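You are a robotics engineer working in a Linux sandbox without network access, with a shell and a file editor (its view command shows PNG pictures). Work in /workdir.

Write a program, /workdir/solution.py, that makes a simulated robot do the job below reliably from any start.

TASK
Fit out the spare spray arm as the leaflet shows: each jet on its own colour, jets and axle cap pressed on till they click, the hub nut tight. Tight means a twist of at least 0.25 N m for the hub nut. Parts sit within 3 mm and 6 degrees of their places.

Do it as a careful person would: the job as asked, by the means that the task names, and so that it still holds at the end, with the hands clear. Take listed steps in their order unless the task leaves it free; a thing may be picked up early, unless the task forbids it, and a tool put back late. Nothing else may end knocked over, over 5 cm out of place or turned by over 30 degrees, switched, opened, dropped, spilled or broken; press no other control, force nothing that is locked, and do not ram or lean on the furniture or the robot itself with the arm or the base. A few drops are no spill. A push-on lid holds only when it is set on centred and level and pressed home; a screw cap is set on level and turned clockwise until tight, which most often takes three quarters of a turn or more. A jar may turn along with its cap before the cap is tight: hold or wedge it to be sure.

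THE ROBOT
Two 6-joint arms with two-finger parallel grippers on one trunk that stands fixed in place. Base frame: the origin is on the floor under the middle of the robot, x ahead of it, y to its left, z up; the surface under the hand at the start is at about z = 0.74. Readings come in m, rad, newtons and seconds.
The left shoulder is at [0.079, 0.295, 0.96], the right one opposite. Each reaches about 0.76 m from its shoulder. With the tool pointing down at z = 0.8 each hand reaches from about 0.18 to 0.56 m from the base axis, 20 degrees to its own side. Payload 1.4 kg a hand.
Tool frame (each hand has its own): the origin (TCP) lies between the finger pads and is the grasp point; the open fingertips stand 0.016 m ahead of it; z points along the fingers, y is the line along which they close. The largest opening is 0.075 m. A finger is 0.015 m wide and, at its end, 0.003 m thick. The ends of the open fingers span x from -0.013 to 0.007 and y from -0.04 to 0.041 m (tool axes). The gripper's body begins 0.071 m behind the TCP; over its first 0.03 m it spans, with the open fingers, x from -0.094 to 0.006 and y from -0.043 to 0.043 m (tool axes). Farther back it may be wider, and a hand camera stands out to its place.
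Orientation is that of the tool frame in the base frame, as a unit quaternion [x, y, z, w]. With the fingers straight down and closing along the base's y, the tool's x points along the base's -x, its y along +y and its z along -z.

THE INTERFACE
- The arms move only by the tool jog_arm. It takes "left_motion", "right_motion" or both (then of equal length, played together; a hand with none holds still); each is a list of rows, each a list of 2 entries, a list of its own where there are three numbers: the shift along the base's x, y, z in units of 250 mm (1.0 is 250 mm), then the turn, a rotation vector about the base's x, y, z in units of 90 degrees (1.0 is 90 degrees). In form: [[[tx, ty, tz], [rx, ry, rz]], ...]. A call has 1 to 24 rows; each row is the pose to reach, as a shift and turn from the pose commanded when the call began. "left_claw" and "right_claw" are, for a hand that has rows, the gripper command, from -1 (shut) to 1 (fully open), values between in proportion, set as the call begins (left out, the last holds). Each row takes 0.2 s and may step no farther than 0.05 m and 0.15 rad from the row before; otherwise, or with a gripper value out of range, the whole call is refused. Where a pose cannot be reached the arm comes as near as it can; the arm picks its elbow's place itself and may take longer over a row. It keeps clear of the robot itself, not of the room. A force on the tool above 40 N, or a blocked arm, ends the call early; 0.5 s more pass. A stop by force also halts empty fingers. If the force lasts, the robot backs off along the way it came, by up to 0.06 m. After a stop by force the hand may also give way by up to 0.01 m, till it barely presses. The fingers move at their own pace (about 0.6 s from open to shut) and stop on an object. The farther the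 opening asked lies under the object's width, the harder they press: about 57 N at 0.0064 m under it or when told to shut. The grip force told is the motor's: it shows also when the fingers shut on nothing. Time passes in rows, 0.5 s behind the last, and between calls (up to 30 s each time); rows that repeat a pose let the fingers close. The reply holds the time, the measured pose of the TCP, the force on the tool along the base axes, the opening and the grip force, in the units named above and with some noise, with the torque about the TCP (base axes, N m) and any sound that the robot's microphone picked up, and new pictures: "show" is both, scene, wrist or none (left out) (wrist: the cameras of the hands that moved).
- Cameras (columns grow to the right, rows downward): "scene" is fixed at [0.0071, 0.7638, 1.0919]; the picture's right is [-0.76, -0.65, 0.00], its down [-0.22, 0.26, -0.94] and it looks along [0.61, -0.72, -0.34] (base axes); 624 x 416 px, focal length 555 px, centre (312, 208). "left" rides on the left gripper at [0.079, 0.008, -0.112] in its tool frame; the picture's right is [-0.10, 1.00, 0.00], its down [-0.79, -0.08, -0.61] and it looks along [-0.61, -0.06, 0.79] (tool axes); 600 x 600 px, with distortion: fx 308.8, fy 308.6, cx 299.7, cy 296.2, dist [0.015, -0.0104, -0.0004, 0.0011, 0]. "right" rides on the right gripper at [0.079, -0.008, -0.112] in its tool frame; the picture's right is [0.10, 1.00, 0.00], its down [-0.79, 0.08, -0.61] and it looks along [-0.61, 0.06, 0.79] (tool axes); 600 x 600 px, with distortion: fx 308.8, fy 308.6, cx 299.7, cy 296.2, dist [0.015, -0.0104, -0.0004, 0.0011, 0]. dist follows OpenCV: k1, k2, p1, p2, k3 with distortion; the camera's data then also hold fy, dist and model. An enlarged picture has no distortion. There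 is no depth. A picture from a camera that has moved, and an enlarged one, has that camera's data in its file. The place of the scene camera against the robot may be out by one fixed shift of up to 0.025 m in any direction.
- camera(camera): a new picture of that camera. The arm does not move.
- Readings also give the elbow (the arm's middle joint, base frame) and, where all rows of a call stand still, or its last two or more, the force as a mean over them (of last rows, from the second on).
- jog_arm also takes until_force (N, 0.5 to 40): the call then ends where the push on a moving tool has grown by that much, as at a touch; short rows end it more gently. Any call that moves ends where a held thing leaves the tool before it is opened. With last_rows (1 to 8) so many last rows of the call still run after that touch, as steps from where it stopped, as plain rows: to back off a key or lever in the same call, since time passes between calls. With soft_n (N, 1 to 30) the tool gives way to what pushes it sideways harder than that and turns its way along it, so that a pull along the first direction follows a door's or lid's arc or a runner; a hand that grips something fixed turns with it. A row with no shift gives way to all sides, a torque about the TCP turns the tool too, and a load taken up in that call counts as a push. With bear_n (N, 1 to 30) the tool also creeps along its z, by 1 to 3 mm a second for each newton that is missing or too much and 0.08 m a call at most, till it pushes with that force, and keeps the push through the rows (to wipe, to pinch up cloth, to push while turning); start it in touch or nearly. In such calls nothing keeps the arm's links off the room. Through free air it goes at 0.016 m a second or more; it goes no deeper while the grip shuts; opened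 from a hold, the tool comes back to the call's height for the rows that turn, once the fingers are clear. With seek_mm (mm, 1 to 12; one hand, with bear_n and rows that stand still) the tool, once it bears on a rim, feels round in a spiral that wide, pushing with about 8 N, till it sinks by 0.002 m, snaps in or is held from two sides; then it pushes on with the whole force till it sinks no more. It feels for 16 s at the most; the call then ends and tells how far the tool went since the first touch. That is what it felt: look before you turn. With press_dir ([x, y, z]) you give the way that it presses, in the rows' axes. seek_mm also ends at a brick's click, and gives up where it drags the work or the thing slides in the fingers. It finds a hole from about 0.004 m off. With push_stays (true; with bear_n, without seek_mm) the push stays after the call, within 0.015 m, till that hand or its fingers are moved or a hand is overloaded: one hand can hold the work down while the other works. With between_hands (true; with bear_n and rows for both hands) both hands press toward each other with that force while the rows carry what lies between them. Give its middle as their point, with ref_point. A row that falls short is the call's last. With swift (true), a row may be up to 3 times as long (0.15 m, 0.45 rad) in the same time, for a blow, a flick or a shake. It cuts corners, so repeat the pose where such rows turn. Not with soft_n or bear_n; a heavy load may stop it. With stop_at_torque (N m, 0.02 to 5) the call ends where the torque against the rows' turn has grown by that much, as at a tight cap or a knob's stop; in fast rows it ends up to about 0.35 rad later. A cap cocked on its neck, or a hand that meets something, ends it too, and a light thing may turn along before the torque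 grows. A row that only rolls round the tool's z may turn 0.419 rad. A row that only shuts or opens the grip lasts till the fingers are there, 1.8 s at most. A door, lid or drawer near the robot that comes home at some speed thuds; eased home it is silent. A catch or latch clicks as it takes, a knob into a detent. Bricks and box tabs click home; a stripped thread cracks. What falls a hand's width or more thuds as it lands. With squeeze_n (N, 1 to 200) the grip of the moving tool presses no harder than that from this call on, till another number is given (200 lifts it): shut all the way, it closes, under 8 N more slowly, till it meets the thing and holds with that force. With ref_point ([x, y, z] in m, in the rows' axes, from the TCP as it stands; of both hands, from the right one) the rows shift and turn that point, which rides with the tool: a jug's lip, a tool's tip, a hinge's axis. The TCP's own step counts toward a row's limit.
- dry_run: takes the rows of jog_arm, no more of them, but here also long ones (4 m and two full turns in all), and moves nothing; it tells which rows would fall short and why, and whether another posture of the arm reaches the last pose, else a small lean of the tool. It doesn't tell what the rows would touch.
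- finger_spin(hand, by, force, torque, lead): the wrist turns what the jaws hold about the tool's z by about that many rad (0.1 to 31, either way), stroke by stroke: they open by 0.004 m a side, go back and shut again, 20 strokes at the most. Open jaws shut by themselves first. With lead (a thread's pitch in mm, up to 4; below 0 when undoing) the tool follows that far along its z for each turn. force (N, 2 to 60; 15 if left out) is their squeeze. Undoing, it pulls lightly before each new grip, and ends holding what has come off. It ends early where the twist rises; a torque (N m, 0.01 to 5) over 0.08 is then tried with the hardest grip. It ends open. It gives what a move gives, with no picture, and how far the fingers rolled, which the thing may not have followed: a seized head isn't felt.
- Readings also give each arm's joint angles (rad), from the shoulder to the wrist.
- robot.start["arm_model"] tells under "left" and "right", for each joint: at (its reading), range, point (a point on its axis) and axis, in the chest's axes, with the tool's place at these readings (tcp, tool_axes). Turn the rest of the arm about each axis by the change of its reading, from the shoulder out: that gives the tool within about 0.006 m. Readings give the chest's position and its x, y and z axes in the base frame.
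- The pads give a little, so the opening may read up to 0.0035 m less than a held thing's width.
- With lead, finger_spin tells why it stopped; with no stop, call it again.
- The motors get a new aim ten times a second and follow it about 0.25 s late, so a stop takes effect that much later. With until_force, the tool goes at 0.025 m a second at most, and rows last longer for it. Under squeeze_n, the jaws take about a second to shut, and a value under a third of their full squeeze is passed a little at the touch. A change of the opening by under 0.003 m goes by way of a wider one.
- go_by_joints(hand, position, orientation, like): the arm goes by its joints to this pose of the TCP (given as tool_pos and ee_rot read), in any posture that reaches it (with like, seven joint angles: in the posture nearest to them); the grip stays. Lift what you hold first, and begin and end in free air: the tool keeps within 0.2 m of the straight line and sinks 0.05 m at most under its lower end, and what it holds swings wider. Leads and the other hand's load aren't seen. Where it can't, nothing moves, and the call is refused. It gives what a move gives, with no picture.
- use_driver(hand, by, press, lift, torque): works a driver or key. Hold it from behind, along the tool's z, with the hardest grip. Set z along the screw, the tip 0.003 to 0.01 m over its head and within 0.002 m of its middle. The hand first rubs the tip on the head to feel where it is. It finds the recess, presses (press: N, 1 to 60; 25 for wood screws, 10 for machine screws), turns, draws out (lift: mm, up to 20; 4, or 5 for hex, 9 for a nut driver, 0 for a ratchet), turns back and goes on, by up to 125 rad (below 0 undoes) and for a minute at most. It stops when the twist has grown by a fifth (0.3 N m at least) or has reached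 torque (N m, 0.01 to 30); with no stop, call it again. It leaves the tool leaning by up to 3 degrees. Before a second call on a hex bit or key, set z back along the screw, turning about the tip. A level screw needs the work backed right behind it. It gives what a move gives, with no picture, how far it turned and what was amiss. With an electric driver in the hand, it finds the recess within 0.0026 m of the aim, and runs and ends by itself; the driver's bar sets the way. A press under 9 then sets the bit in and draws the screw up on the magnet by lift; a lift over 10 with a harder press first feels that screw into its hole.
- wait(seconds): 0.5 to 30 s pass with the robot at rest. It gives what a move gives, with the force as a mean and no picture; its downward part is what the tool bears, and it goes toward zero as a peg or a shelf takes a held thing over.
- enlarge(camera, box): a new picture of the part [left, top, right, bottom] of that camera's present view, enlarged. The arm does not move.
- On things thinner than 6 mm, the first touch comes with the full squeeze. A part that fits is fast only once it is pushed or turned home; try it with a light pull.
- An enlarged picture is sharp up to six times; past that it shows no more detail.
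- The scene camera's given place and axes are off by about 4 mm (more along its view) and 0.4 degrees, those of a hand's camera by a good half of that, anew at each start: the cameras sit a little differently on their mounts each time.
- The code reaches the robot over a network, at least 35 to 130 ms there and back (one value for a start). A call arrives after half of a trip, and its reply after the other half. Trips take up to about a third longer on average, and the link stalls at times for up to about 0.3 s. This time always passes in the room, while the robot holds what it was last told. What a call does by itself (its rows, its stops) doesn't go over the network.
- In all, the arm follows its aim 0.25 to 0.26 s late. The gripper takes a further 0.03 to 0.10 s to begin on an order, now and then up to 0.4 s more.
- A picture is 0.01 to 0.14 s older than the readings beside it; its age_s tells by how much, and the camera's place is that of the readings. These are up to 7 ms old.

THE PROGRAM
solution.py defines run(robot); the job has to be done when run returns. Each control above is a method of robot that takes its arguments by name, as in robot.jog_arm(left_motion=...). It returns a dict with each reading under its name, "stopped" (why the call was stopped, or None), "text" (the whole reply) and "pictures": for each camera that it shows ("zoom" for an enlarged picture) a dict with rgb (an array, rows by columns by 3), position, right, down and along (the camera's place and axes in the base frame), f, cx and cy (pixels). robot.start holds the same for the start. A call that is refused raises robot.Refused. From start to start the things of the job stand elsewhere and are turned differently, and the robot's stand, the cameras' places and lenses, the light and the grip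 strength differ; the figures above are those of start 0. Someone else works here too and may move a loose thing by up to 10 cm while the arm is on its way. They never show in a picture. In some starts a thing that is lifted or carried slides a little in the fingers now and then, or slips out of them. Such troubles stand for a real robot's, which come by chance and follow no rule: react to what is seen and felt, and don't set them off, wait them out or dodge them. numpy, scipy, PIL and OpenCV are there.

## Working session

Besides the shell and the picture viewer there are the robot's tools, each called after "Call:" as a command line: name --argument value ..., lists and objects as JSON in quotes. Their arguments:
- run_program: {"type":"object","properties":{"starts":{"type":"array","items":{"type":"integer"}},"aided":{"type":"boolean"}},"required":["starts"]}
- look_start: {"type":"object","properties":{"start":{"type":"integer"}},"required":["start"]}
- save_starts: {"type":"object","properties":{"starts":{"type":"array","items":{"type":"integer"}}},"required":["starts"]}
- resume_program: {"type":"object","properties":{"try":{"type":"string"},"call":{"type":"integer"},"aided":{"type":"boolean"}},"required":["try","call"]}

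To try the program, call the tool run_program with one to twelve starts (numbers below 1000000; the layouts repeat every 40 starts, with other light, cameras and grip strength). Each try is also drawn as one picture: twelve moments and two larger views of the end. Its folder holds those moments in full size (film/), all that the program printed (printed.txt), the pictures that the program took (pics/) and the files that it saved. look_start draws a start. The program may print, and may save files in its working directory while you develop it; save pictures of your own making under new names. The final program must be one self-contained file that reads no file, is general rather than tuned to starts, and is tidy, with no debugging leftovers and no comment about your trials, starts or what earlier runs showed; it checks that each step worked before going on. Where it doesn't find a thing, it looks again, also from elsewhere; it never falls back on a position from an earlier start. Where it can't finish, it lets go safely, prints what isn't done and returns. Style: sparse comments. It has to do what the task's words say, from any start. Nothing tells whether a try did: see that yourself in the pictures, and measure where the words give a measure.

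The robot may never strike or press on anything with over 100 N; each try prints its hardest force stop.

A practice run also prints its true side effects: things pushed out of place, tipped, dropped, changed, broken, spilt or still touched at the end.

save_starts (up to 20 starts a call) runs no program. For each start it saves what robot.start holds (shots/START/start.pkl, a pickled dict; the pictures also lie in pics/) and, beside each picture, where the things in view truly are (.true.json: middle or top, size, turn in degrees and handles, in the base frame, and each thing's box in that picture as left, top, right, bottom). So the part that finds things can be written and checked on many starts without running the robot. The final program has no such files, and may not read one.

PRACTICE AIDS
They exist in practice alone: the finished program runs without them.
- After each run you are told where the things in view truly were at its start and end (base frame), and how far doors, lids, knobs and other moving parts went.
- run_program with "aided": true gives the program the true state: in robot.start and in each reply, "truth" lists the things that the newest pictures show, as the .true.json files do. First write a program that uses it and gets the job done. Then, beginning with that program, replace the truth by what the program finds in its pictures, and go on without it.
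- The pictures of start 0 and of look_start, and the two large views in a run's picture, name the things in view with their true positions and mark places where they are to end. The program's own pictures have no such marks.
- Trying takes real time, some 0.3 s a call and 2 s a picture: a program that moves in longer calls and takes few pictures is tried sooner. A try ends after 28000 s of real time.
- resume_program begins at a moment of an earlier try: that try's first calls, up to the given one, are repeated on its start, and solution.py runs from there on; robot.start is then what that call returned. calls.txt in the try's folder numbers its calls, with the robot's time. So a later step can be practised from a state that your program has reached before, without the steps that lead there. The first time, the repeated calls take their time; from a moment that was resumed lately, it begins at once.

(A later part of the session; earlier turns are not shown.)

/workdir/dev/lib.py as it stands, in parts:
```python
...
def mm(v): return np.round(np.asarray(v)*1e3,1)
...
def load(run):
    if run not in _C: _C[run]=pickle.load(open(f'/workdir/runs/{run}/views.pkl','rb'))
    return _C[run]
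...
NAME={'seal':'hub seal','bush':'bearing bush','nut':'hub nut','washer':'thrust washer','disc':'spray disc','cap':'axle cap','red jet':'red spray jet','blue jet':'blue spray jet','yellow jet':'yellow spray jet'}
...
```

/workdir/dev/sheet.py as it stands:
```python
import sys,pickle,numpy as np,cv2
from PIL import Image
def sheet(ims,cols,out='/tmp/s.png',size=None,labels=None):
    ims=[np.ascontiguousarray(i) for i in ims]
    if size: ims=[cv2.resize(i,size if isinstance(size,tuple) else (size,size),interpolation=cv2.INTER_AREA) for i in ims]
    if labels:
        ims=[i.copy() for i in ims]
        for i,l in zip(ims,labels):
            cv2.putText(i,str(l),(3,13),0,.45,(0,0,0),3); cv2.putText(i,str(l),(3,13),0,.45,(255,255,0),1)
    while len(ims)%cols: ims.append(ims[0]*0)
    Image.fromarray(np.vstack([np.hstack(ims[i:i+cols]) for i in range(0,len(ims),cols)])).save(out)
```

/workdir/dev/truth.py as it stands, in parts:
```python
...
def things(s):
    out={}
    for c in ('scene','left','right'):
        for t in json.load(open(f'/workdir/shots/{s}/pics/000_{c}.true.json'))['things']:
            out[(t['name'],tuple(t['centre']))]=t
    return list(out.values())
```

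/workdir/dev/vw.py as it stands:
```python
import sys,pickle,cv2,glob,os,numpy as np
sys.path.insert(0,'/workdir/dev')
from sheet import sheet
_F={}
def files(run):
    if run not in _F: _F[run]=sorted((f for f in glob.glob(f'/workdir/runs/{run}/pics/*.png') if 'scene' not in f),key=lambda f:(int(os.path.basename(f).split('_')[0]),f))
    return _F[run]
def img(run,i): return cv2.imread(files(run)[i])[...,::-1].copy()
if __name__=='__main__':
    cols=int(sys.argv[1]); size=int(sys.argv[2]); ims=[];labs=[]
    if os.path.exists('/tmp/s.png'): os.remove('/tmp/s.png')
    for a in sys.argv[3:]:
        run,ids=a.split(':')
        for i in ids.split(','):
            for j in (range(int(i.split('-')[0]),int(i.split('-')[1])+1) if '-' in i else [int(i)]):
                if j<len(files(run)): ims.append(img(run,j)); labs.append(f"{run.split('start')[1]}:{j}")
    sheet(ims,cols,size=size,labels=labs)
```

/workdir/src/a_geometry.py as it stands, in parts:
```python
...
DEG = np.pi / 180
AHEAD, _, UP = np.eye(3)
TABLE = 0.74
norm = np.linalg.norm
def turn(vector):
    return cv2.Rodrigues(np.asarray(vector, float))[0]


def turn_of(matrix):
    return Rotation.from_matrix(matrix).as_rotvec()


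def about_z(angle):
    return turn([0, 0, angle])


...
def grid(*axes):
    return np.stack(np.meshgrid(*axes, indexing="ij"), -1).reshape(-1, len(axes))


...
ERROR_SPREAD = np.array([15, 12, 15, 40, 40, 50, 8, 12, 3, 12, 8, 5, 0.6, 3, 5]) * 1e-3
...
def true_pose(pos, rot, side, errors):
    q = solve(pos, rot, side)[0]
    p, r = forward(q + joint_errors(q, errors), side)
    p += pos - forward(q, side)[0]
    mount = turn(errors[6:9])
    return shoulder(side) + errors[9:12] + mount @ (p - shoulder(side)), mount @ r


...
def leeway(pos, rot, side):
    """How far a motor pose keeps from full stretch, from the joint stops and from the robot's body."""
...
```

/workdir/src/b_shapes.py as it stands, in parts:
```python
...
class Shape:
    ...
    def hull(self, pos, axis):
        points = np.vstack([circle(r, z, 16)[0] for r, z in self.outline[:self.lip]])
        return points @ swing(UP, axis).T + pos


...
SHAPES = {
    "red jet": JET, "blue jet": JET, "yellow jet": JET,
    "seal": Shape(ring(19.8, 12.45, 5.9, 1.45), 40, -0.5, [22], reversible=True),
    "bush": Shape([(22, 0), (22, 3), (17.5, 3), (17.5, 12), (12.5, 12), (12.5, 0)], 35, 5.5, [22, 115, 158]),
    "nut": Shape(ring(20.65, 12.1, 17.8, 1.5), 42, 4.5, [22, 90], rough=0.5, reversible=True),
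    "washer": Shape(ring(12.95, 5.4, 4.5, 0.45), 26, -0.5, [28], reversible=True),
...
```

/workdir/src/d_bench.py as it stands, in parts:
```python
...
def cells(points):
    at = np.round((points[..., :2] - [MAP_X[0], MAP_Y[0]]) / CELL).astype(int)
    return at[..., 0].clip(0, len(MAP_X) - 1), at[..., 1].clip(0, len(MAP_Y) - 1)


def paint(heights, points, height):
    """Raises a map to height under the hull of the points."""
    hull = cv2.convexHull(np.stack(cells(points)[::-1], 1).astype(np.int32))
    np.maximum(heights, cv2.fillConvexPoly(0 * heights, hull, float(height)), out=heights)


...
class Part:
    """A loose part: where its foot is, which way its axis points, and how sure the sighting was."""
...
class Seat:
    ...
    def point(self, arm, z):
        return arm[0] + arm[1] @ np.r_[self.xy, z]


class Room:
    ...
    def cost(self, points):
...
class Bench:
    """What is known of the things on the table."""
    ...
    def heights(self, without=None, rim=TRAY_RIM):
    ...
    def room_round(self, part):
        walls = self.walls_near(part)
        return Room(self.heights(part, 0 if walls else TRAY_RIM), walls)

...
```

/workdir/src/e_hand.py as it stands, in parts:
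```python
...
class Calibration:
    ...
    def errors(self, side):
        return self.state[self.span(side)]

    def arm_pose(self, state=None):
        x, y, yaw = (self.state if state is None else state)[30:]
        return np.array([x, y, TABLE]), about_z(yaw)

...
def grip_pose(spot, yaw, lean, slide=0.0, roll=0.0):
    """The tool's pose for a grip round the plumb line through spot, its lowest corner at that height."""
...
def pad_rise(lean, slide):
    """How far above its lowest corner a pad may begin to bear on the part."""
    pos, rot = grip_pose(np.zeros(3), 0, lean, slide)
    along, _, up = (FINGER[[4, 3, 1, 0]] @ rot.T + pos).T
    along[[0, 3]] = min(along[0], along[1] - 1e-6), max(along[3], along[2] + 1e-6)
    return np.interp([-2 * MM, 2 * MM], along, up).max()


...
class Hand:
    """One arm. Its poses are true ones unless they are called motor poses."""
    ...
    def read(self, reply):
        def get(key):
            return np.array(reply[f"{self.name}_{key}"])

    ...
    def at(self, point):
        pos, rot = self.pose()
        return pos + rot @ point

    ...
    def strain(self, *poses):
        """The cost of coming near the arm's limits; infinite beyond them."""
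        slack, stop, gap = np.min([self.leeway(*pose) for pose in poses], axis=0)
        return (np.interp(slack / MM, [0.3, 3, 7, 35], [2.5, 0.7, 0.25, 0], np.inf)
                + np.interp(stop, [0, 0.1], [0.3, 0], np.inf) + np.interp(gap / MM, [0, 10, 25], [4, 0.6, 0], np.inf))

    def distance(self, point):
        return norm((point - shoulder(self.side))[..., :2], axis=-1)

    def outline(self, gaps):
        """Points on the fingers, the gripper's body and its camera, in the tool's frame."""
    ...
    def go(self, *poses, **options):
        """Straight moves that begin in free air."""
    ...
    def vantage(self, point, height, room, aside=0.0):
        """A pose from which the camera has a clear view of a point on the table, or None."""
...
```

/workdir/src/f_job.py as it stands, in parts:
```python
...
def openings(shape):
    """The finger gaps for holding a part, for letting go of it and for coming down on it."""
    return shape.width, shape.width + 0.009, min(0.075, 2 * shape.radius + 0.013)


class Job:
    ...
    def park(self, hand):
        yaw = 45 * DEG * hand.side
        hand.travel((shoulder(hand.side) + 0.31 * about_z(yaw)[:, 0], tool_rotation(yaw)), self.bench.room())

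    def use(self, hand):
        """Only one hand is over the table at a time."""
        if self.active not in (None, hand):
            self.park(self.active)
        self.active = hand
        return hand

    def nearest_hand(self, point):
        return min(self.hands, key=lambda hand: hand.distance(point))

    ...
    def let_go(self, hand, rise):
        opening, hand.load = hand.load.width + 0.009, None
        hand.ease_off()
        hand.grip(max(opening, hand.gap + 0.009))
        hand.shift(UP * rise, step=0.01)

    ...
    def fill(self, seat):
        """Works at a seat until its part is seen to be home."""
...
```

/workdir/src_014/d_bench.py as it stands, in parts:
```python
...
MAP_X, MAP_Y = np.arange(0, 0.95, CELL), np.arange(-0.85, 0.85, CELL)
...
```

```bash
cd /workdir && sed -n 301,600p src/f_job.py
```

```text
                self.examine(hand, part)
                hand, stance, put_lean = self.plan_pick(part, seat, (hand, stance))
                if hand is self.active and norm(turn_of(part.grip_pose(stance)[1] @ hand.pose()[1].T)) < 13 * DEG:
                    break
            else:
                continue
            self.failed_grips.append((hand, stance, part.pos))
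            self.pick(hand, part, stance)
            self.failed_grips.pop()
            if put_lean is None:
                return hand
            taker = hand if part.axis is not UP else self.nearest_hand(seat.point(self.calibration.arm_pose(), 0))
            self.set_down(hand, taker, put_lean).regrips = part.regrips + (part.axis is UP)
        raise Setback(f"no {seat.kind} could be picked up")

    # ---- putting on

    def find_arm(self, hand):
        """Looks for the spray arm from farther off."""
        view = self.look_at(hand, self.calibration.arm_pose()[0] + [0, 0.05 * hand.side, 0], 0.24)
        if not (view and self.sight_arm(view)):
            self.sight_arm(self.sweep_for_arm(hand)[0][-1])

    def line_up(self, hand, seat):
        """Brings the load upright over the seat's post; returns the post's place at table height."""
        looked_round = False
        for _ in range(6):
            lean = yaw_and_lean(swing(hand.carried().axis, UP) @ hand.pose()[1])[1]
            stances = self.seat_stances(hand, seat, [lean]) or self.seat_stances(hand, seat, [lean + 2 * DEG])
            if not stances:
                raise Setback(f"the {seat.kind} cannot be put on in this grip")
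            rot = tool_rotation(*stances[0][1][:2])
            over = seat.point(self.calibration.arm_pose(), seat.top + 0.012)
            if norm(hand.at(hand.load.pos) - over) < 0.02 and norm(turn_of(rot @ hand.pose()[1].T)) < 0.3:
                hand.go((over - rot @ hand.load.pos, rot), step=0.01)
            else:
                hand.travel((over - rot @ hand.load.pos, rot), self.bench.room())
            self.measure_load(hand)
            arm = self.sight_arm(hand.look()) or looked_round and self.calibration.arm_pose()
            part, looked_round = hand.carried(), not arm
            if not arm:
                self.find_arm(hand)
            elif norm((seat.point(arm, seat.top) - part.pos)[:2]) < 0.006 and part.axis[2] > np.cos(3 * DEG):
                return seat.point(arm, seat.top) - UP * seat.top
        raise Setback(f"the {seat.kind} could not be lined up")

    def foot_height(self, hand, base):
        return hand.at(hand.load.pos)[2] - base[2] + FLEX * max(hand.force[2], 0)

    def push_home(self, hand, seat, base):
        """Sinks the load down the post and leaves it there; if it is held up, lifts it off and returns False."""
        def clicked():
            return seat.clicks and ("snap" in hand.sounds or "click" in hand.sounds)

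        bottom = base + UP * (seat.stop - 0.012)
        hand.lower(hand.load.pos, bottom, 0.003, until=clicked)
        if seat.clicks and not clicked() and self.foot_height(hand, base) < seat.top - 0.002:
            hand.lower(hand.load.pos, bottom, 0.003, force=22, until=clicked)
        hand.check_load()
        seat.clicked = clicked()
        if seat.clicked:
            hand.lower(hand.load.pos, bottom, 0.002)
        elif not -0.007 < self.foot_height(hand, base) - seat.stop < min(0.006, (seat.top - seat.stop) / 2):
            hand.ease_off()
            hand.shift(UP * (seat.top + 0.008 - self.foot_height(hand, base)), step=0.005)
            return False
        self.let_go(hand, seat.top - seat.stop + 0.025)
        seat.filled, seat.level = True, seat.stop
        return True

    def put_on(self, hand, seat):
        for aim in np.array([(0, 0, 0), (0, 0, 0), (1.2, 0, 0), (-1.2, 0, 0), (0, 1.2, 0), (0, -1.2, 0)]) * MM:
            base = self.line_up(hand, seat) + about_z(yaw_and_lean(hand.pose()[1])[0]) @ aim
            hand.sounds, seat.tried = "", True
            hand.lower(hand.load.pos, base + UP * (seat.top + 0.001), 0.002)
            if self.push_home(hand, seat, base):
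                return
        raise Setback(f"the {seat.kind} would not go on")

    def height_on(self, hand, seat, arm):
        """How high the foot of the part on the seat's post is, or None if none shows."""
        view = hand.look_closely(seat.point(arm, (seat.foot + seat.top + seat.shape.height) / 2), seat.shape.radius + 0.022)
        fit = part_on_post(view, seat.kind, seat.point(arm, seat.foot), seat.top - seat.foot)
        return fit and fit.pos[2] - seat.point(arm, 0)[2]

    def inspect(self, seat):
        """The hand that looked at a seat, and the height of the part there or None."""
        hand, misses = self.active, 0
        for aside in None, 0, 30, -30, 0:
            if aside is None:
                view = hand and hand.look()
            else:
                point = seat.point(self.calibration.arm_pose(), 0)
                hand = self.nearest_hand(point)
                view = self.look_at(hand, point, 0.21, aside * DEG)
            arm = view and self.sight_arm(view)
            if arm and view.sees(seat.point(arm, seat.foot)):
                height = self.height_on(hand, seat, arm)
                misses += not height
                if height or misses > seat.filled and aside is not None:
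                    return hand, height
            elif aside == -30:
                self.find_arm(hand)
        raise Setback("the spray arm is not to be seen")

    def take_hold(self, hand, part, stance):
        """Grips a part that sits on the spray arm."""
        pose = part.grip_pose(stance)
        hand.go(raised(pose, max(0.005, hand.pose()[0][2] - pose[0][2])), raised(pose, 0.005), step=0.008)
        hand.lower(np.zeros(3), pose[0], 0.003)
        hand.ease_off()
        pos, rot = hand.pose()
        hand.grip(0)
        if hand.gap < 0.6 * part.shape.width:
            raise Setback(f"the fingers missed the {part.kind}")
        return Part(part.kind, (part.pos - pos) @ rot, UP @ rot)

    def hover_at(self, hand, seat, stance, room):
        """Comes over a part on its post with open fingers; returns it as this hand finds it."""
        for _ in range(2):
            over = seat.point(self.calibration.arm_pose(), max(seat.top, seat.level + seat.shape.height) + 0.012)
            hand.travel(grip_pose(over, *stance), room, opening=openings(seat.shape)[2])
            arm = self.sight_arm(hand.look())
            moved = norm((seat.point(arm, 0) - over)[:2]) if arm else np.inf
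            if moved < 0.006:
                return Part(seat.kind, seat.point(arm, seat.level))
            if moved > 0.02:
                break
        raise Setback("the spray arm is not where it was")

    def press_again(self, hand, seat):
        for _, stance in self.seat_stances(hand, seat, LEANS)[:1]:
            part = self.hover_at(hand, seat, stance, self.bench.room())
            hand.load, hand.sounds = self.take_hold(hand, part, stance), ""
            seat.filled = False
            if not self.push_home(hand, seat, part.pos - UP * seat.level):
                self.put_on(hand, seat)

    def fill(self, seat):
        """Works at a seat until its part is seen to be home."""
        trouble, pressed = None, False
        for _ in range(14):
            try:
                hand, height = self.inspect(seat) if seat.tried else (None, None)
                seat.tried = seat.filled = bool(height or seat.clicked)
                if not seat.filled:
                    self.put_on(self.fetch(seat), seat)
                elif seat.clicked or height < seat.stop + 0.003 and (pressed or not seat.clicks):
                    if seat.stop > seat.foot:
                        seat.level = height
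                        self.tighten(seat)
                    seat.done, seat.level = True, seat.foot
                    return
                else:
                    pressed, seat.level = True, height
                    self.press_again(hand, seat)
            except Setback as setback:
                trouble = setback
                self.free_hands()
        raise trouble or Setback(f"the {seat.kind} does not sit right")

    def free_hands(self):
        for hand in self.hands:
            hand.ease_off()
            if hand.holds():
                with suppress(Setback):
                    self.set_down(hand, hand)
            if hand.holds():
                hand.lower(np.zeros(3), hand.pose()[0] - 0.15 * UP, 0.004)
            if hand.load:
                self.lost_at = hand.pose()[0]
                self.let_go(hand, 0.02)

    # ---- the nut

    def plan_strokes(self, hand, seat, room):
        """The lean and the widest range of yaws in which the hand can turn the nut."""
        spot = seat.point(self.calibration.arm_pose(), seat.stop)
        yaws = bearing(spot, hand.side) + np.arange(-90, 91, 10) * DEG
        points, best = hand.outline([0.055]), (0, None)
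        for lean in np.arange(0, 46, 5) * DEG:
            poses = [grip_pose(spot, yaw, lean) for yaw in yaws]
            costs = [hand.strain(pose, raised(pose, 0.03)) + room.cost(points @ pose[1].T + pose[0]) for pose in poses]
            for i, j in grid(*[np.arange(len(yaws))] * 2):
                if 2 < j - i <= 11 and max(costs[i:j + 1]) < 0.35:
                    score = 3 + yaws[j] - yaws[i] - 2 * lean - 0.1 * abs(yaws[i] + yaws[j]) - 2 * max(costs[i:j + 1])
                    best = max(best, (score, (lean, yaws[j], yaws[i])), key=lambda b: b[0])
        if best[1] is None:
            raise Setback("there is no room to turn the nut")
        return best[1]

    def hold_arm(self, helper):
        """Holds the spray arm down by the jet at the helper's end."""
        arm, end = self.calibration.arm_pose(), self.bench.seats[0 if helper.side > 0 else len(STUBS) - 1]
        heights = self.bench.room_at(end).heights
        paint(heights, arm[0] + circle(0.115, 0, 24)[0], 0.4)
        for _, stance in self.seat_stances(helper, end, LEANS, Room(heights)):
            self.take_hold(helper, self.hover_at(helper, end, stance, self.bench.room()), stance)
            return helper.shift(-UP * 0.002)
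        raise Setback("there is no room to hold the spray arm")

    def tighten(self, seat):
        """One hand holds the spray arm; the other turns the nut."""
        hand = self.nearest_hand(self.calibration.arm_pose()[0])
        helper = self.use(self.hands[hand is self.hands[0]])
        try:
            self.hold_arm(helper)
            heights = self.bench.room_at(seat).heights
            paint(heights, helper.outline([0.02]) @ helper.pose()[1].T + helper.pose()[0], 0.4)
            lean, first, last = self.plan_strokes(hand, seat, Room(heights))
            nut = self.hover_at(hand, seat, Stance(first, lean), Room(np.maximum(heights, self.bench.heights())))
            self.turn_nut(hand, seat, nut, lean, first, last)
        finally:
            for each in hand, helper:
                each.glide([each.reading], opening=each.gap + 0.012)
                each.shift(UP * 0.03, step=0.01)
                self.park(each)
            self.active = None

    def turn_nut(self, hand, seat, nut, lean, first, last):
        home, idle = nut.pos, [0.15]
        for _ in range(40):
            self.take_hold(hand, nut, Stance(first, lean))
            twist = self.stroke(hand, nut.pos, home, first - last, np.median(idle) + TIGHT)
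            yaw = yaw_and_lean(hand.pose()[1])[0]
            hand.glide([hand.reading], opening=0.056)
            hand.go(*[raised(nut.grip_pose(Stance(back, lean)), 0.005)
                      for back in np.linspace(yaw, first, 2 + int(abs(first - yaw) / 0.11))])
            arm = self.sight_arm(hand.look()) or self.calibration.arm_pose()
            height = self.height_on(hand, seat, arm)
            if not height:
                raise Setback("the nut is not to be seen on the hub")
            nut, seat.level = Part("nut", seat.point(arm, height)), height
            if twist < np.median(idle) + TIGHT:
                idle.append(np.clip(twist, 0, 0.3))
            elif height < seat.foot + 0.0025:
                return
        raise Setback("the nut does not get tight")

    def stroke(self, hand, centre, home, angle, twist):
        """Turns the gripped nut clockwise, easing it toward home, up to that twist; returns the twist felt."""
        pos, rot = true_pose(*hand.command, hand.side, self.calibration.errors(hand.side))
        drift = np.clip(home - centre, -0.004, 0.004) * [1, 1, 0]

        def turned(by):
            return hand.motor(centre + about_z(-by) @ (pos - centre) + drift * by / angle - UP * 0.002, about_z(-by) @ rot)

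        if hand.glide([turned(by) for by in np.linspace(0, angle, 1 + int(angle / 0.09))[1:]], stop_at_torque=SNUG):
            by = wrap(yaw_and_lean(rot)[0] - yaw_and_lean(hand.pose()[1])[0])
            for by in np.arange(by + 0.03, min(by + 0.4, angle + 0.1), 0.03):
                if hand.play([turned(by)] * 3) or hand.moment[2] >= twist:
                    break
        return hand.moment[2]

    def work(self):
        self.survey()
        for seat in self.bench.seats:
            self.fill(seat)

    def withdraw(self):
        self.free_hands()
        self.use(None)


def run(robot):
    job = Job(robot)
    try:
        job.work()
    except Setback as setback:
        print(f"Not done: {', '.join(seat.kind for seat in job.bench.seats if not seat.done)} ({setback}).")
    try:
        job.withdraw()
    except Setback as setback:
        print(f"The hands may not be clear ({setback}).")
```

```bash
cd /workdir && cat dev/dbg.py dev/lib.py dev/truth.py && cat src/*.py > /tmp/sol.py && python3 -c "
import importlib.util,sys
exec(open('/tmp/sol.py').read())
print('ok')"; sed -n 52,150p src/c_vision.py
```

```text
# ================= dev only
import pickle, time, traceback
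np.set_printoptions(precision=2, suppress=True, linewidth=200)
LOGF = open('log.txt', 'w'); VIEWS = []; FITS = []; DEPTH = [0]; STATE = dict(clock=0, calls=0, truth=[])
def log(*a): print(' '.join(' '.join(str(x) for x in a).split(' ')), file=LOGF, flush=True)
def mm(v): return '(' + ','.join('%.1f' % x for x in np.ravel(v) * 1e3) + ')'
def nn(v, f='%.1f'): return '(' + ','.join(f % x for x in np.ravel(v)) + ')'
def show(x):
    if isinstance(x, Hand): return x.name[0].upper()
    if isinstance(x, View): return 'v%d' % x.id
    if isinstance(x, Seat): return 'seat[%s %d]' % (x.kind, x.xy[1] * 1e3)
    if isinstance(x, Part): return '%s%s%s w%.2f' % (x.kind, mm(x.pos), '' if x.axis is UP else nn(x.axis, '%.2f'), x.weight)
    if isinstance(x, Fit): return 'fit%s%s s%.2f n%d q%.2f' % (mm(x.pos), nn(x.rot[:, 2], '%.2f'), x.support, x.agrees.sum(), getattr(x, 'quality', 0))
    if isinstance(x, Room): return ''
    if isinstance(x, np.ndarray): return mm(x) if x.ndim == 1 else 'R' + nn(turn_of(x) / DEG)
    if isinstance(x, (float, np.floating)): return '%.3f' % x
    if isinstance(x, (list, tuple)): return '[' + ' '.join(show(y) for y in x) + ']'
    return str(x)
def trace(owner, name, enter=False, after=None):
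    f = owner[name] if isinstance(owner, dict) else getattr(owner, name); k = 0 if isinstance(owner, dict) else 1
    def g(*a, **o):
        head = ' '.join(show(x) for x in a[k:])
        if enter: log('%s>%s %s t%.0f c%d' % (' ' * DEPTH[0], name, head, STATE['clock'], STATE['calls']))
        DEPTH[0] += 1
        try: r = f(*a, **o)
        except Setback as e:
            if not hasattr(e, 'told'): e.told = 1; log('SETBACK in', name, head, ':', e, 't%.0f' % STATE['clock'])
            raise
        finally: DEPTH[0] -= 1
        if not enter or after: log('%s%s %s = %s %s' % (' ' * DEPTH[0], name, head, show(r), after(r, *a) if after else ''))
        return r
    owner.__setitem__(name, g) if isinstance(owner, dict) else setattr(owner, name, g)
_vo = Hand.view_of
def view_of(self, picture):
    v = _vo(self, picture); v.id = len(VIEWS)
    VIEWS.append(dict(pic={**picture, 'rgb': None}, call=STATE['calls'], tool=v.tool, mount=v.mount, gap=v.gap, hand=self.name, reading=self.reading, clock=STATE['clock'], truth=STATE['truth'], arm=self.calibration.arm_pose(), seats=[s.filled and s.level for s in STATE.get('seats', [])], load=self.load and (self.load.kind, self.load.pos, self.load.axis)))
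    return v
Hand.view_of = view_of
_bi = Bench.__init__
def bi(self, c): _bi(self, c); STATE['seats'] = self.seats
Bench.__init__ = bi
_pl = Hand.play
def play(self, poses, opening=None, **o):
    r = _pl(self, poses, opening, **o); p, rot = self.pose()
    extra = [l for l in self.reply['text'].split('\n') if not l.startswith(('clock', 'left_', 'right_', 'chest')) and 'joints allow' not in l]
    log('!' if r or extra else '\t', self.name[0], self.reply['clock'], 'n%d' % len(poses), mm(p), nn(np.array(yaw_and_lean(rot)) / DEG), 'lag' + mm(self.reading[0] - poses[-1][0]), nn(turn_of(self.reading[1] @ poses[-1][1].T) / DEG), 'F' + nn(self.force), 'M' + nn(self.moment, '%.2f'), 'gap' + mm(self.gap), o or '', r or '', extra or '')
    return r
Hand.play = play
class Spy:
    def __init__(s, r): s.r, s.start, s.Refused = r, r.start, r.Refused
    def __getattr__(s, n):
        def f(**k):
            if STATE['calls'] > 1700: raise RuntimeError('too long')
            r = getattr(s.r, n)(**k); STATE['calls'] += 1; STATE['clock'] = r.get('clock', STATE['clock']); STATE['truth'] = r.get('truth') or STATE['truth']; return r
        return f
def true_at(seat):
    T = STATE['truth']; a = [t for t in T if t['name'] == 'spare spray arm']
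    if not a: return ''
    R = about_z((a[0]['yaw'] + 90) * DEG); out = []
    for t in T:
        if seat.kind.split()[0] in t['name'] and 'yaw' in t:
            d = (np.array(t['centre']) - a[0]['centre']) @ R - np.r_[seat.xy, 0]; d[2] = t['centre'][2] - TABLE - seat.shape.height / 2
            if norm(d[:2]) < .02: out.append('TRUE%s tilt%d yaw%d' % (mm(d), t['tilt'], t['yaw']))
    return ' '.join(out) + ' arm%s%d' % (mm(a[0]['centre'][:2]), a[0]['yaw'] + 90)
def keep(tag):
    def f(r, view, kind, *a):
        if r: FITS.append((tag, view.id, kind, r.pos, r.rot, r.quality, a))
        else: FITS.append((tag, view.id, kind, None, None, 0, a))
        return ''
    return f
for n in 'fill tighten set_down press_again free_hands pick'.split(): trace(Job, n, True)
trace(Job, 'survey', True, lambda r, j: show(j.bench.parts) + show([t[0] for t in j.bench.trays]) + show([h.camera_shift for h in j.hands]))
for n in 'plan_pick sight_arm plan_strokes'.split(): trace(Job, n)
trace(Job, 'measure_load', after=lambda r, j, h: show(h.load))
trace(Job, 'height_on', after=lambda r, j, h, s, a: ('h%.1f ' % (r * 1e3) if r else '') + true_at(s))
trace(Job, 'stroke')
trace(Job, 'push_home', after=lambda r, j, h, s, b: true_at(s))
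trace(Job, 'foot_height', after=lambda r, j, h, b: mm(h.at(h.load.pos) - b))
for n in 'resting_part held_part part_on_post'.split(): trace(globals(), n, after=keep(n))
_run = run
def run(robot):
    t = time.process_time()
    try: _run(Spy(robot))
    except Exception: log('CRASH', traceback.format_exc())
    log('DONE', sum(s.done for s in STATE['seats'])); print('done', sum(s.done for s in STATE['seats']))
    log('END cpu %.0f clock %.0f' % (time.process_time() - t, STATE['clock']))
    pickle.dump(VIEWS, open('views.pkl', 'wb')); pickle.dump(FITS, open('fits.pkl', 'wb'))
import sys,glob,pickle
sys.path.insert(0,'/workdir/dev')
for _f in sorted(glob.glob('/workdir/src/*.py')): exec(compile(open(_f).read(),_f,'exec'))
from sheet import sheet
from truth import things
np.set_printoptions(precision=2, suppress=True, linewidth=200)
def mm(v): return np.round(np.asarray(v)*1e3,1)
_C={}
def load(run):
    if run not in _C: _C[run]=pickle.load(open(f'/workdir/runs/{run}/views.pkl','rb'))
    return _C[run]
from vw import img
def view(run,i):
    d=load(run)[i]; v=View({**d['pic'],'rgb':img(run,i)},d['tool'],d['mount'],d['gap']); v.d=d; return v
def draw(v,fits,crop=None):
    im=v.rgb.astype(np.uint8).copy()
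    for f in fits:
        for p,a,s in zip(v.project(f.points),f.agrees,f.shown):
            cv2.circle(im,tuple(np.round(p*8).astype(int).tolist()),10,(0,255,0) if a else (255,0,0) if s else (0,128,255),-1,cv2.LINE_AA,3)
    return im
NAME={'seal':'hub seal','bush':'bearing bush','nut':'hub nut','washer':'thrust washer','disc':'spray disc','cap':'axle cap','red jet':'red spray jet','blue jet':'blue spray jet','yellow jet':'yellow spray jet'}
def offline(run,n=None):
    vs=[view(run,i) for i in range(n or len(load(run)))]; cal=Calibration()
    for h,sd in(('left',1),('right',-1)):
        w=[v for v in vs if v.d['hand']==h]; sh=camera_shift(w)
        for v in w:
            v.side=sd; v.mount=(v.mount[0]+sh,v.mount[1]); v.set_tool(true_pose(*v.d['reading'],sd,cal.errors(sd))); f=spot_arm(v,Bench(cal).seats)
            if f and f.agrees.sum()>100 and f.support>.7: cal.update(sd,v.d['reading'],v,f)
    for v in vs: v.set_tool(true_pose(*v.d['reading'],v.side,cal.errors(v.side)))
    return vs,cal
def truth_in(cal,start):
    T=things(start%40); a=[t for t in T if t['name']=='spare spray arm'][0]; p,r=cal.arm_pose(); R=r@about_z(-(a['yaw']+90)*DEG)
    return [dict(t,pos=(p+R@(np.r_[t['centre'][:2],TABLE]-np.r_[a['centre'][:2],TABLE]))[:2]) for t in T]
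import json,glob
def things(s):
    out={}
    for c in ('scene','left','right'):
        for t in json.load(open(f'/workdir/shots/{s}/pics/000_{c}.true.json'))['things']:
            out[(t['name'],tuple(t['centre']))]=t
    return list(out.values())
ok
        points = np.vstack([points[self.sees(points)], self.pos, self.pos + 0.02])
        return [np.arange(low, high, cell) for low, high in zip(points.min(0), points.max(0))][:2]

    def from_above(self, xs, ys, z):
        """The picture laid on a level grid, and where it is valid."""
        points = grid(xs, ys, [z]).reshape(len(xs), len(ys), 3)
        return self.sample(self.project(points)), self.sees(points)

    def sees(self, points):
        distance = norm(points - self.pos, axis=-1)
        return (self.shows(self.project(points)) & (self.depth(points) > 0.55 * distance)
                & (self.pos[2] - points[..., 2] > 0.8 * distance * np.minimum(1, distance / 0.8)))

    def hide(self, points, margin):
        hull = cv2.convexHull(np.round(self.project(points)).astype(np.int32))
        cv2.fillConvexPoly(self.hidden, hull, 1)
        cv2.polylines(self.hidden, [hull], True, 1, 1 + int(2 * margin * self.scale(points.mean(0))))

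    def hide_part(self, shape, pos, axis):
        """Masks a part but for what shows through its bore."""
        before = self.hidden.copy()
        self.hide(shape.hull(pos, axis), MM)
        if shape.bore > 5 * MM:
            through = np.ones_like(before)
            for z in 0, shape.height:
                rim = self.project(circle(shape.bore - 0.8 * MM, z, 24)[0] @ swing(UP, axis).T + pos)
                through &= cv2.fillConvexPoly(0 * before, np.round(rim).astype(np.int32), 1)
            self.hidden = np.where(through, before, self.hidden)

    def without(self, hulls, margin):
        """A copy of the view in which these point hulls are masked."""
        view = copy(self)
        view.hidden = self.hidden.copy()
        for hull in hulls:
            if self.depth(hull).min() > 0.03:
                view.hide(hull, margin)
        return view

    def shows(self, pixels):
        inside = ((pixels > 2) & (pixels < self.size - 3)).all(-1)
        at = np.clip(np.round(pixels), 0, self.size - 1).astype(int)
        return inside & (self.hidden[at[..., 1], at[..., 0]] == 0)

    def sample(self, pixels):
        at = np.clip(pixels, -9, 9999).astype(np.float32).reshape(-1, *pixels.shape[-2:])
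        got = cv2.remap(self.rgb, at, None, cv2.INTER_LINEAR, borderMode=cv2.BORDER_REPLICATE)
        return got.reshape(*pixels.shape[:-1], 3)

    def edge_normals(self, points, tangents):
        pixels = self.project(points)
        along = unit(self.project(points + 1e-4 * tangents) - pixels)
        return pixels, np.c_[-along[:, 1], along[:, 0]]

    def contrast(self, inner, outer, tints):
        """Edge strength, about 1 for a faint edge; where a tint is given, the drop of that tint outward."""
        plain = norm(inner - outer, axis=-1) / (0.25 * np.sqrt((inner + outer).sum(-1) + 120))
        if tints is None:
            return plain
        return np.where(tints.any(1)[:, None], ((inner - outer) * tints[:, None]).sum(-1) / 10, plain)

    def try_shifts(self, points, tangents, tints, doubt, skin=None, kind=None):
        """Shifts across the view, and how well edges and a coloured skin lie on the picture with each."""
        pixels, normals = self.edge_normals(points, tangents)
        scale = np.median(self.scale(points))
        reach = max(3, doubt * scale)
        step = max(1.0, reach / 12)
        shifts = grid(*[np.arange(-int(reach / step), int(reach / step) + 1) * step] * 2)
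        at = pixels[:, None] + shifts
        side = normals[:, None] * step
        strength = self.contrast(self.sample(at - side), self.sample(at + side), tints)
        scores = (np.sqrt(strength.clip(0, 12)) * self.shows(at)).mean(0)
        if kind:
            at = self.project(skin)[:, None] + shifts
            scores *= 0.2 + (likeness(self.sample(at), kind) * self.shows(at)).mean(0)
        return shifts @ self.rot[:, :2].T / scale, scores * (1 - 0.08 * (norm(shifts, axis=1) / reach) ** 2)

    def edge_offsets(self, pixels, normals, tints, reach):
        """How far along each normal the best edge lies, and its strength."""
        steps = np.arange(-reach - 2.5, reach + 2.51, 0.5)
        strip = gaussian_filter1d(self.sample(pixels[:, None] + steps[:, None] * normals[:, None]), 1, axis=1)
        strength = self.contrast(strip[:, 3:-5], strip[:, 5:-3], tints)
        steps = steps[4:-4]
        mid, before, after = strength[:, 1:-1], strength[:, :-2], strength[:, 2:]
        peaks = np.where((mid > before) & (mid >= after), mid, 0)
        pick = np.arange(len(pixels)), (peaks / (1 + (steps[1:-1] / reach) ** 2)).argmax(1)
        bend = np.minimum(before[pick] - 2 * mid[pick] + after[pick], -1e-6)
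        return steps[1:-1][pick[1]] + np.clip(0.25 * (before[pick] - after[pick]) / bend, -1, 1), peaks[pick]


class Fit:
    """A rigid model laid on the edges of a view; spread is the doubt in its turn and position along axes."""

    def __init__(self, view, model, pos, rot, spread, reaches, start=None, blur=0.35, axes=np.eye(3)):
        axes = np.kron(np.eye(2), axes)
        prior = axes / np.square(spread) @ axes.T
        self.pos, self.rot = start or (pos, rot)
        for reach in reaches:
            points, tangents, tints = model((view.pos - self.pos) @ self.rot)
            self.points = points @ self.rot.T + self.pos
```

```bash
cd /workdir/dev && python3 -c "
from truth import things
for t in things(25): print({k:v for k,v in t.items() if k not in('box',)})
import pickle
s=pickle.load(open('/workdir/shots/25/start.pkl','rb')); print(s.keys()); print(s['pictures']['left'].keys())
"; cat rec.py | head -40
```

```text
{'name': 'spare spray arm', 'centre': [0.515, -0.163, 0.766], 'size': [0.426, 0.058, 0.053], 'yaw': -90.0, 'tilt': 0, 'foot_top_z': [0.74, 0.793]}
{'name': 'hub seal', 'centre': [0.454, 0.137, 0.755], 'size': [0.04, 0.04, 0.006], 'yaw': -90.0, 'tilt': 0, 'foot_top_z': [0.752, 0.758]}
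{'name': 'bearing bush', 'centre': [0.674, 0.072, 0.746], 'size': [0.044, 0.044, 0.012], 'yaw': -174.0, 'tilt': 0, 'foot_top_z': [0.74, 0.752]}
{'name': 'thrust washer', 'centre': [0.529, -0.46, 0.754], 'size': [0.026, 0.026, 0.005], 'yaw': -90.0, 'tilt': 0, 'foot_top_z': [0.752, 0.757]}
{'name': 'spray disc', 'centre': [0.42, -0.543, 0.751], 'size': [0.056, 0.056, 0.014], 'yaw': -68.0, 'tilt': 0, 'foot_top_z': [0.744, 0.758]}
{'name': 'red spray jet', 'centre': [0.731, 0.227, 0.748], 'size': [0.016, 0.016, 0.016], 'yaw': 167.0, 'tilt': 0, 'foot_top_z': [0.74, 0.756]}
{'name': 'blue spray jet', 'centre': [0.75, 0.117, 0.748], 'size': [0.016, 0.016, 0.016], 'yaw': -3.0, 'tilt': 0, 'foot_top_z': [0.74, 0.756]}
{'name': 'yellow spray jet', 'centre': [0.621, -0.347, 0.748], 'size': [0.016, 0.016, 0.016], 'yaw': 69.0, 'tilt': 0, 'foot_top_z': [0.74, 0.756]}
{'name': 'blue spray jet', 'centre': [0.581, 0.218, 0.752], 'size': [0.016, 0.016, 0.016], 'yaw': -176.0, 'tilt': 0, 'foot_top_z': [0.744, 0.76]}
{'name': 'yellow spray jet', 'centre': [0.352, -0.044, 0.748], 'size': [0.016, 0.016, 0.016], 'yaw': 83.0, 'tilt': 0, 'foot_top_z': [0.74, 0.756]}
{'name': 'blue spray jet', 'centre': [0.655, -0.401, 0.748], 'size': [0.016, 0.016, 0.016], 'yaw': -176.0, 'tilt': 0, 'foot_top_z': [0.74, 0.756]}
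{'name': 'red spray jet', 'centre': [0.328, 0.246, 0.748], 'size': [0.016, 0.016, 0.016], 'yaw': 118.0, 'tilt': 0, 'foot_top_z': [0.74, 0.756]}
{'name': 'hub nut', 'centre': [0.332, 0.022, 0.748], 'size': [0.042, 0.042, 0.017], 'yaw': -16.0, 'tilt': 0, 'foot_top_z': [0.74, 0.757]}
{'name': 'axle cap', 'centre': [0.337, -0.343, 0.748], 'size': [0.022, 0.022, 0.015], 'yaw': -152.0, 'tilt': 0, 'foot_top_z': [0.74, 0.755]}
{'name': 'green glass cloth', 'centre': [0.476, 0.39, 0.764], 'corners': [[0.487, 0.318, 0.779], [0.546, 0.354, 0.751], [0.449, 0.5, 0.741], [0.391, 0.408, 0.751]], 'top_z': 0.798, 'own_corners': [[0.521, 0.433, 0.743], [0.487, 0.328, 0.741], [0.533, 0.345, 0.773], [0.449, 0.5, 0.741]], 'lies_open': 0.2}
{'name': 'beige narrow tray', 'centre': [0.489, -0.498, 0.747], 'size': [0.16, 0.3, 0.015], 'yaw': -90.0, 'tilt': 0, 'foot_top_z': [0.74, 0.755]}
dict_keys(['stopped', 'text', 'clock', 'left_tool_pos', 'left_ee_rot', 'left_contact_force', 'left_moment', 'left_finger_gap', 'left_grasp_force', 'left_joint angles', 'left_elbow', 'right_tool_pos', 'right_ee_rot', 'right_contact_force', 'right_moment', 'right_finger_gap', 'right_grasp_force', 'right_joint angles', 'right_elbow', 'chest position', 'chest axes', 'pictures', 'arm_model'])
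dict_keys(['position', 'right', 'down', 'along', 'f', 'cx', 'cy', 'fy', 'dist', 'model', 'age_s', 'rgb'])
# recall of sightings in wide views after the survey
from lib import *
import collections, multiprocessing
K={v:k for k,v in NAME.items()}
def bench_at(run,i,known):
    d=load(run)[i]; cal=Calibration(); p,r=d['arm']; cal.state[30:]=p[0],p[1],np.arctan2(r[1,0],r[0,0]); B=Bench(cal)
    a=known['spare spray arm']; R=r@about_z(-(a['yaw']+90)*DEG); to=lambda c:p+R@(np.array(c)-np.r_[a['centre'][:2],TABLE])
    B.trays=[(to(t['centre'])*[1,1,0]+TABLE*UP,R@about_z((t['yaw']+90)*DEG)) for n,t in known.items() if 'tray' in n]
    for s,l in zip(B.seats,d['seats']): s.filled=bool(l); s.level=l or s.level
    return B,to
def one(run):
    V=load(run); known={}; out=[]; n=0
    for i,d in enumerate(V):
        for t in d['truth']: known[t['name']]=t
        if i<18 or d['load'] or 'dist' not in d['pic'] or i>330: continue
        B,to=bench_at(run,i,known); P=[(K[t['name']],to(t['centre']),t['tilt']) for t in d['truth'] if t['name'] in K and t['centre'][2]<.759]
        if not P: continue
        v=view(run,i); plain=[p for p in P if v.sees(p[1]+circle(SHAPES[p[0]].radius+.008,0,12)[0]).all() and v.scale(p[1])>900]
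        if not plain: continue
        n+=1
        if n>16: break
        S=B.sightings(v)
        for k,c,tilt in plain: out.append((run,i,k,max([s.weight for s in S if s.kind==k and norm((s.pos-c)[:2])<.025]+[0]),tilt,v.project(c),v.scale(c),1))
        for s in S:
            if not any(k==s.kind and norm((s.pos-c)[:2])<.025 for k,c,_ in P): out.append((run,i,s.kind,s.weight,0,v.project(s.middle()),v.scale(s.pos),0))
    return out
if __name__=='__main__':
    runs=[r.split('/')[-1] for a in sys.argv[1].split(',') for r in sorted(glob.glob(f'/workdir/runs/{a}_*')) if '014_start33' not in r]
    cv2.setNumThreads(1)
    O=sum(multiprocessing.Pool(2).map(one,runs,1),[])
    for k in SHAPES:
        w=np.array([o[3] for o in O if o[2]==k and o[7]]); print(k,len(w),'miss',(w==0).sum(),'<.45',(w<.45).sum(),'med %.2f'%np.median(w),'false',np.sort([o[3] for o in O if o[2]==k and not o[7]])[::-1][:9])
    bad=sorted([o for o in O if o[7] and o[3]<.45],key=lambda o:o[3]); c=collections.Counter(); b2=[]
    for o in bad:
        c[o[0],o[2]]+=1
        if c[o[0],o[2]]<3: b2.append(o)
    bad=b2[:30]+sorted([o for o in O if not o[7]],key=lambda o:-o[3])[:10]; ims=[]
    for o in bad:
        h=int(o[6]*.04); im=cv2.getRectSubPix(img(o[0],o[1]),(2*h,2*h),tuple(map(float,o[5]))); ims.append(im)
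    sheet(ims,10,size=170,labels=['%s:%d %s%s %.2f'%(o[0].split('start')[1],o[1],'' if o[7] else 'F ',o[2][:4],o[3]) for o in bad])
```

```bash
cd /workdir/dev && cat > plan.py <<'EOF'
# kinematic dry run of the whole job with the truth for eyes: python3 plan.py starts [-v]
from lib import *
import multiprocessing, time, traceback
K={v:k for k,v in NAME.items()}
def st(s): return '(y%d l%d s%.1f r%d)'%(s.yaw/DEG,s.lean/DEG,s.slide*1e3,s.roll/DEG)
class Fake:
    class Refused(Exception): pass
    def __init__(s,n):
        s.start=pickle.load(open(f'/workdir/shots/{n%40}/start.pkl','rb')); s.now=dict(s.start); s.t=0; s.calls=0; s.log=[]; s.where=''
    def jog_arm(s,**k):
        for h in s.job.hands:
            if h.name+'_motion' not in k: continue
            s.now['text']=''; last=h.command; s.calls+=1; s.t+=.6
            if h.name+'_claw' in k: s.now[h.name+'_finger_gap']=(k[h.name+'_claw']+1)*.0375 or s.width-.0015
            room=s.room; pts=h.outline([s.now[h.name+'_finger_gap']]); worst=0
            for t,r in k[h.name+'_motion']:
                p,R=h.command[0]+np.array(t)*.25,turn(np.array(r)*np.pi/2)@h.command[1]; s.t+=.2
                if norm(p-last[0])>.05 or norm(turn_of(R@last[1].T))>.15: s.log.append('REFUSED '+s.where)
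                L=leeway(p,R,h.side)
                if (L<[-.0015,-.03,-.003]).any(): s.log.append('LIMIT %s %s slack%.1f stop%.2f gap%.1f'%(h.name[0],s.where,L[0]*1e3,L[1],L[2]*1e3))
                last=p,R; P,Q=true_pose(p,R,h.side,s.job.calibration.errors(h.side)); c=pts@Q.T+P
                if room is not None: worst=max(worst,(TABLE+room[cells(c)]-c[:,2]).max())
            if worst>.001: s.log.append('HIT %s %s %.1f'%(h.name[0],s.where,worst*1e3))
            s.now[h.name+'_tool_pos']=p; s.now[h.name+'_ee_rot']=Rotation.from_matrix(R).as_quat(); s.now[h.name+'_contact_force']=[0,0,0]
        return dict(s.now,stopped=None)
def lower(self,point,goal,step,force=7,until=None):
    pos,rot=self.pose(); low=(np.vstack([self.outline([.02])]+([self.load.hull()] if self.load else []))@rot.T+pos)[:,2].min()
    miss=goal-self.at(point); miss[2]=max(miss[2],TABLE+.0002-low); self.go((pos+miss,rot)); return True
Hand.lower=lower; Hand.look=lambda s:s.wide; Bench.scan=lambda *a:None
class J(Job):
    def examine(s,h,p): pass
    def measure_load(s,h): pass
    def sight_arm(s,v,expected=True): return s.calibration.arm_pose()
    def height_on(s,h,seat,arm): return seat.foot
    def stroke(s,hand,centre,home,angle,twist):
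        Job.stroke(s,hand,centre,home,angle,twist); return 1
    def push_home(s,hand,seat,base):
        s.R.room=None; hand.lower(hand.load.pos,base+UP*seat.stop,0); s.let_go(hand,seat.top-seat.stop+.025); seat.filled=True; seat.clicked=seat.clicks; return True
    def inspect(s,seat):
        p=seat.point(s.calibration.arm_pose(),0); h=s.nearest_hand(p); room=s.bench.room()
        n=[h.vantage(p,.21,room,a*DEG) is not None for a in (0,30,-30)]
        if not n[0]: s.R.log.append('NOVANTAGE %s %s'%(seat.kind,n))
        return s.active,seat.stop
    def pick(s,hand,part,stance):
        s.R.width=min(part.width,np.ptp(part.hull()@part.grip_pose(stance)[1][:,1])); s.R.where='pick '+part.kind; s.R.room=s.bench.heights(part)
        pose=part.grip_pose(stance); room=s.bench.room_round(part)
        c=room.cost(hand.outline(np.linspace(*openings(part.shape)[::2],1 if stance.roll else 3))@pose[1].T+pose[0]); L=hand.leeway(*pose)
        if c>1 or hand.strain(pose)>.6 or stance.roll or part.axis is not UP or V: s.R.log.append('pick %s %s r%.3f %s room%.1f slack%.1f gap%.0f rise%.1f'%(part.kind,hand.name[0],hand.distance(part.pos),st(stance),c,L[0]*1e3,L[2]*1e3,pad_rise(stance.lean,stance.slide)*1e3))
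        Job.pick(s,hand,part,stance); s.R.where='carry '+part.kind
    def set_down(s,hand,taker,lean=None):
        s.R.where='set_down'; p=Job.set_down(s,hand,taker,lean); s.R.log.append('setdown %s %s l%d ax%s'%(p.kind,mm(p.pos[:2]),(lean or 0)/DEG,p.axis)); s.R.where='after set_down'; return p
    def fetch(s,seat):
        s.R.where='fetch '+seat.kind; s.R.room=s.bench.heights(); return Job.fetch(s,seat)
    def take_hold(s,hand,part,stance):
        s.R.width=part.width; s.R.room=None; s.R.where='nut'; return Job.take_hold(s,hand,part,stance)
    def plan_strokes(s,*a):
        r=Job.plan_strokes(s,*a)
        if r[1]-r[2]<1.2 or r[0]>.4 or V: s.R.log.append('strokes l%d %d..%d'%tuple(np.array(r)/DEG))
        return r
    def free_hands(s):
        s.R.log.append('SETBACK %s %s'%(s.R.where,sys.exc_info()[1])); raise RuntimeError
def make(n):
    R=Fake(n); j=R.job=J(R); j.R=R; R.room=None; T=things(n%40); rng=np.random.default_rng(n); B=j.bench
    a=[t for t in T if t['name']=='spare spray arm'][0]; j.calibration.state[30:]=*a['centre'][:2],(a['yaw']+90)*DEG
    j.calibration.state[:30]+=np.r_[ERROR_SPREAD,ERROR_SPREAD]*rng.standard_normal(30).clip(-1.6,1.6)*.8
    hub,rot=j.calibration.arm_pose()
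    for sd in 1,-1:
        t=[t for t in T if 'tray' in t['name'] and (t['centre'][1]-hub[1])*sd>0]
        B.trays.append((np.r_[t[0]['centre'][:2],TABLE],about_z((t[0]['yaw']+90)*DEG)) if t else (hub+[-.0255,.335*sd,0],np.eye(3)))
    for t in T:
        if t['name'] in K:
            k=K[t['name']]; ax=UP if t['tilt']<8 else about_z(rng.uniform(0,6.3))@[np.sin(t['tilt']*DEG),0,np.cos(t['tilt']*DEG)]
            p=Part(k,np.array(t['centre'])-ax*SHAPES[k].height/2,ax); p.pos[2]+=t['foot_top_z'][0]-p.hull()[:,2].min(); B.parts.append(p)
        elif 'corners' in t: paint(B.clutter,np.array(t['corners']),.04)
        elif 'tray' not in t['name'] and t is not a and 'size' in t and t['size'][0]<.5:
            paint(B.clutter,grid([-.5,.5],[-.5,.5],[0])*t['size']@about_z(t.get('yaw',0)*DEG).T+t['centre'],t['foot_top_z'][1]-TABLE)
    for p in B.parts: B.clutter[cells(p.pos+grid(*[np.arange(-.03,.03,.001)]*2,[0]))]=0
    B.clutter[MAP_X>hub[0]+.29]=.3; B.bare=(B.heights()==0)&(MAP_X>.2)[:,None]
    return R,j
def one(n):
    R,j=make(n); t=time.process_time()
    try:
        for h in j.hands: j.park(h)
        for seat in j.bench.seats:
            if any(p.kind==seat.kind for p in j.bench.parts): j.fill(seat)
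            else: seat.filled=True
        j.use(None)
    except RuntimeError: pass
    except Exception: R.log.append(traceback.format_exc())
    L=[]
    for l in R.log:
        if not(L and l.split()[:4]==L[-1].split()[:4] and l[0].isupper()): L.append(l)
    return '%d t%.0f cpu%.0f\n'%(n,R.t,time.process_time()-t)+''.join('   '+l+'\n' for l in L)
V='-v' in sys.argv
if __name__=='__main__':
    cv2.setNumThreads(1)
    for o in multiprocessing.Pool(2).imap(one,eval(sys.argv[1])): print(o,end='',flush=True)
EOF
export OMP_NUM_THREADS=1 OPENBLAS_NUM_THREADS=1; time python3 plan.py "[25,19]" -v
```

```text
25 t437 cpu34
   pick red jet l r0.273 (y-10 l10 s-5.0 r0) room0.6 slack279.4 gap18 rise2.2
   pick blue jet l r0.527 (y-10 l14 s0.0 r0) room0.0 slack43.6 gap264 rise1.7
   pick yellow jet r r0.388 (y31 l14 s0.0 r0) room0.0 slack167.0 gap71 rise1.7
   pick blue jet l r0.714 (y-14 l53 s0.0 r0) room0.0 slack11.2 gap395 rise2.7
   setdown blue jet [415.  -3.] l53 ax[0. 0. 1.]
   pick blue jet r r0.463 (y29 l10 s0.0 r0) room0.0 slack71.4 gap143 rise1.3
   pick yellow jet r r0.563 (y-4 l20 s0.0 r0) room0.0 slack15.4 gap312 rise2.0
   pick blue jet r r0.604 (y10 l29 s0.0 r0) room0.0 slack13.1 gap331 rise2.2
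   pick red jet l r0.675 (y-6 l45 s0.0 r0) room0.0 slack22.0 gap375 rise2.0
   setdown red jet [415.  -3.] l45 ax[0. 0. 1.]
   pick red jet r r0.463 (y29 l5 s0.0 r0) room0.0 slack50.0 gap153 rise0.7
   pick seal r r0.588 (y40 l25 s0.0 r0) room0.0 slack10.3 gap172 rise2.2
   pick bush l r0.655 (y-20 l40 s0.0 r0) room0.0 slack22.3 gap330 rise2.1
   pick nut r r0.422 (y39 l10 s0.0 r0) room0.0 slack112.3 gap71 rise1.3
   strokes l10 56..-53
   pick washer r r0.496 (y-10 l10 s2.5 r0) room0.0 slack35.3 gap242 rise0.8
   pick disc r r0.434 (y-80 l5 s0.0 r0) room0.0 slack84.1 gap216 rise0.7
   pick cap r r0.280 (y-8 l5 s0.0 r0) room0.0 slack231.1 gap62 rise0.7
19 t343 cpu45
   pick red jet l r0.502 (y10 l10 s0.0 r0) room0.0 slack34.5 gap268 rise1.3
   pick blue jet l r0.545 (y2 l14 s0.0 r0) room0.0 slack15.2 gap303 rise1.7
   pick yellow jet l r0.517 (y-10 l10 s0.0 r0) room0.0 slack22.5 gap268 rise1.3
   pick blue jet l r0.151 (y20 l-5 s-2.5 r0) room0.9 slack329.4 gap11 rise0.5
   pick yellow jet r r0.567 (y-12 l25 s0.0 r0) room0.0 slack30.4 gap304 rise2.2
   pick blue jet r r0.155 (y-23 l-5 s0.0 r0) room0.0 slack315.8 gap14 rise0.7
   pick red jet r r0.388 (y46 l-5 s2.5 r0) room0.1 slack82.3 gap10 rise0.9
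   pick seal l r0.294 (y-10 l10 s2.5 r0) room0.0 slack238.9 gap62 rise0.8
   pick bush r r0.445 (y64 l5 s0.0 r0) room0.0 slack65.5 gap28 rise0.7
   pick nut l r0.472 (y14 l10 s0.0 r0) room0.0 slack64.4 gap230 rise1.3
   strokes l5 54..-55
   pick washer r r0.378 (y-3 l5 s0.0 r0) room0.0 slack131.1 gap162 rise0.7
   pick disc r r0.536 (y-3 l14 s0.0 r0) room0.0 slack16.9 gap299 rise1.7
   pick cap r r0.208 (y42 l-5 s0.0 r0) room0.0 slack260.4 gap19 rise0.7
real	0m45.814s
user	1m16.262s
sys	0m2.844s
```

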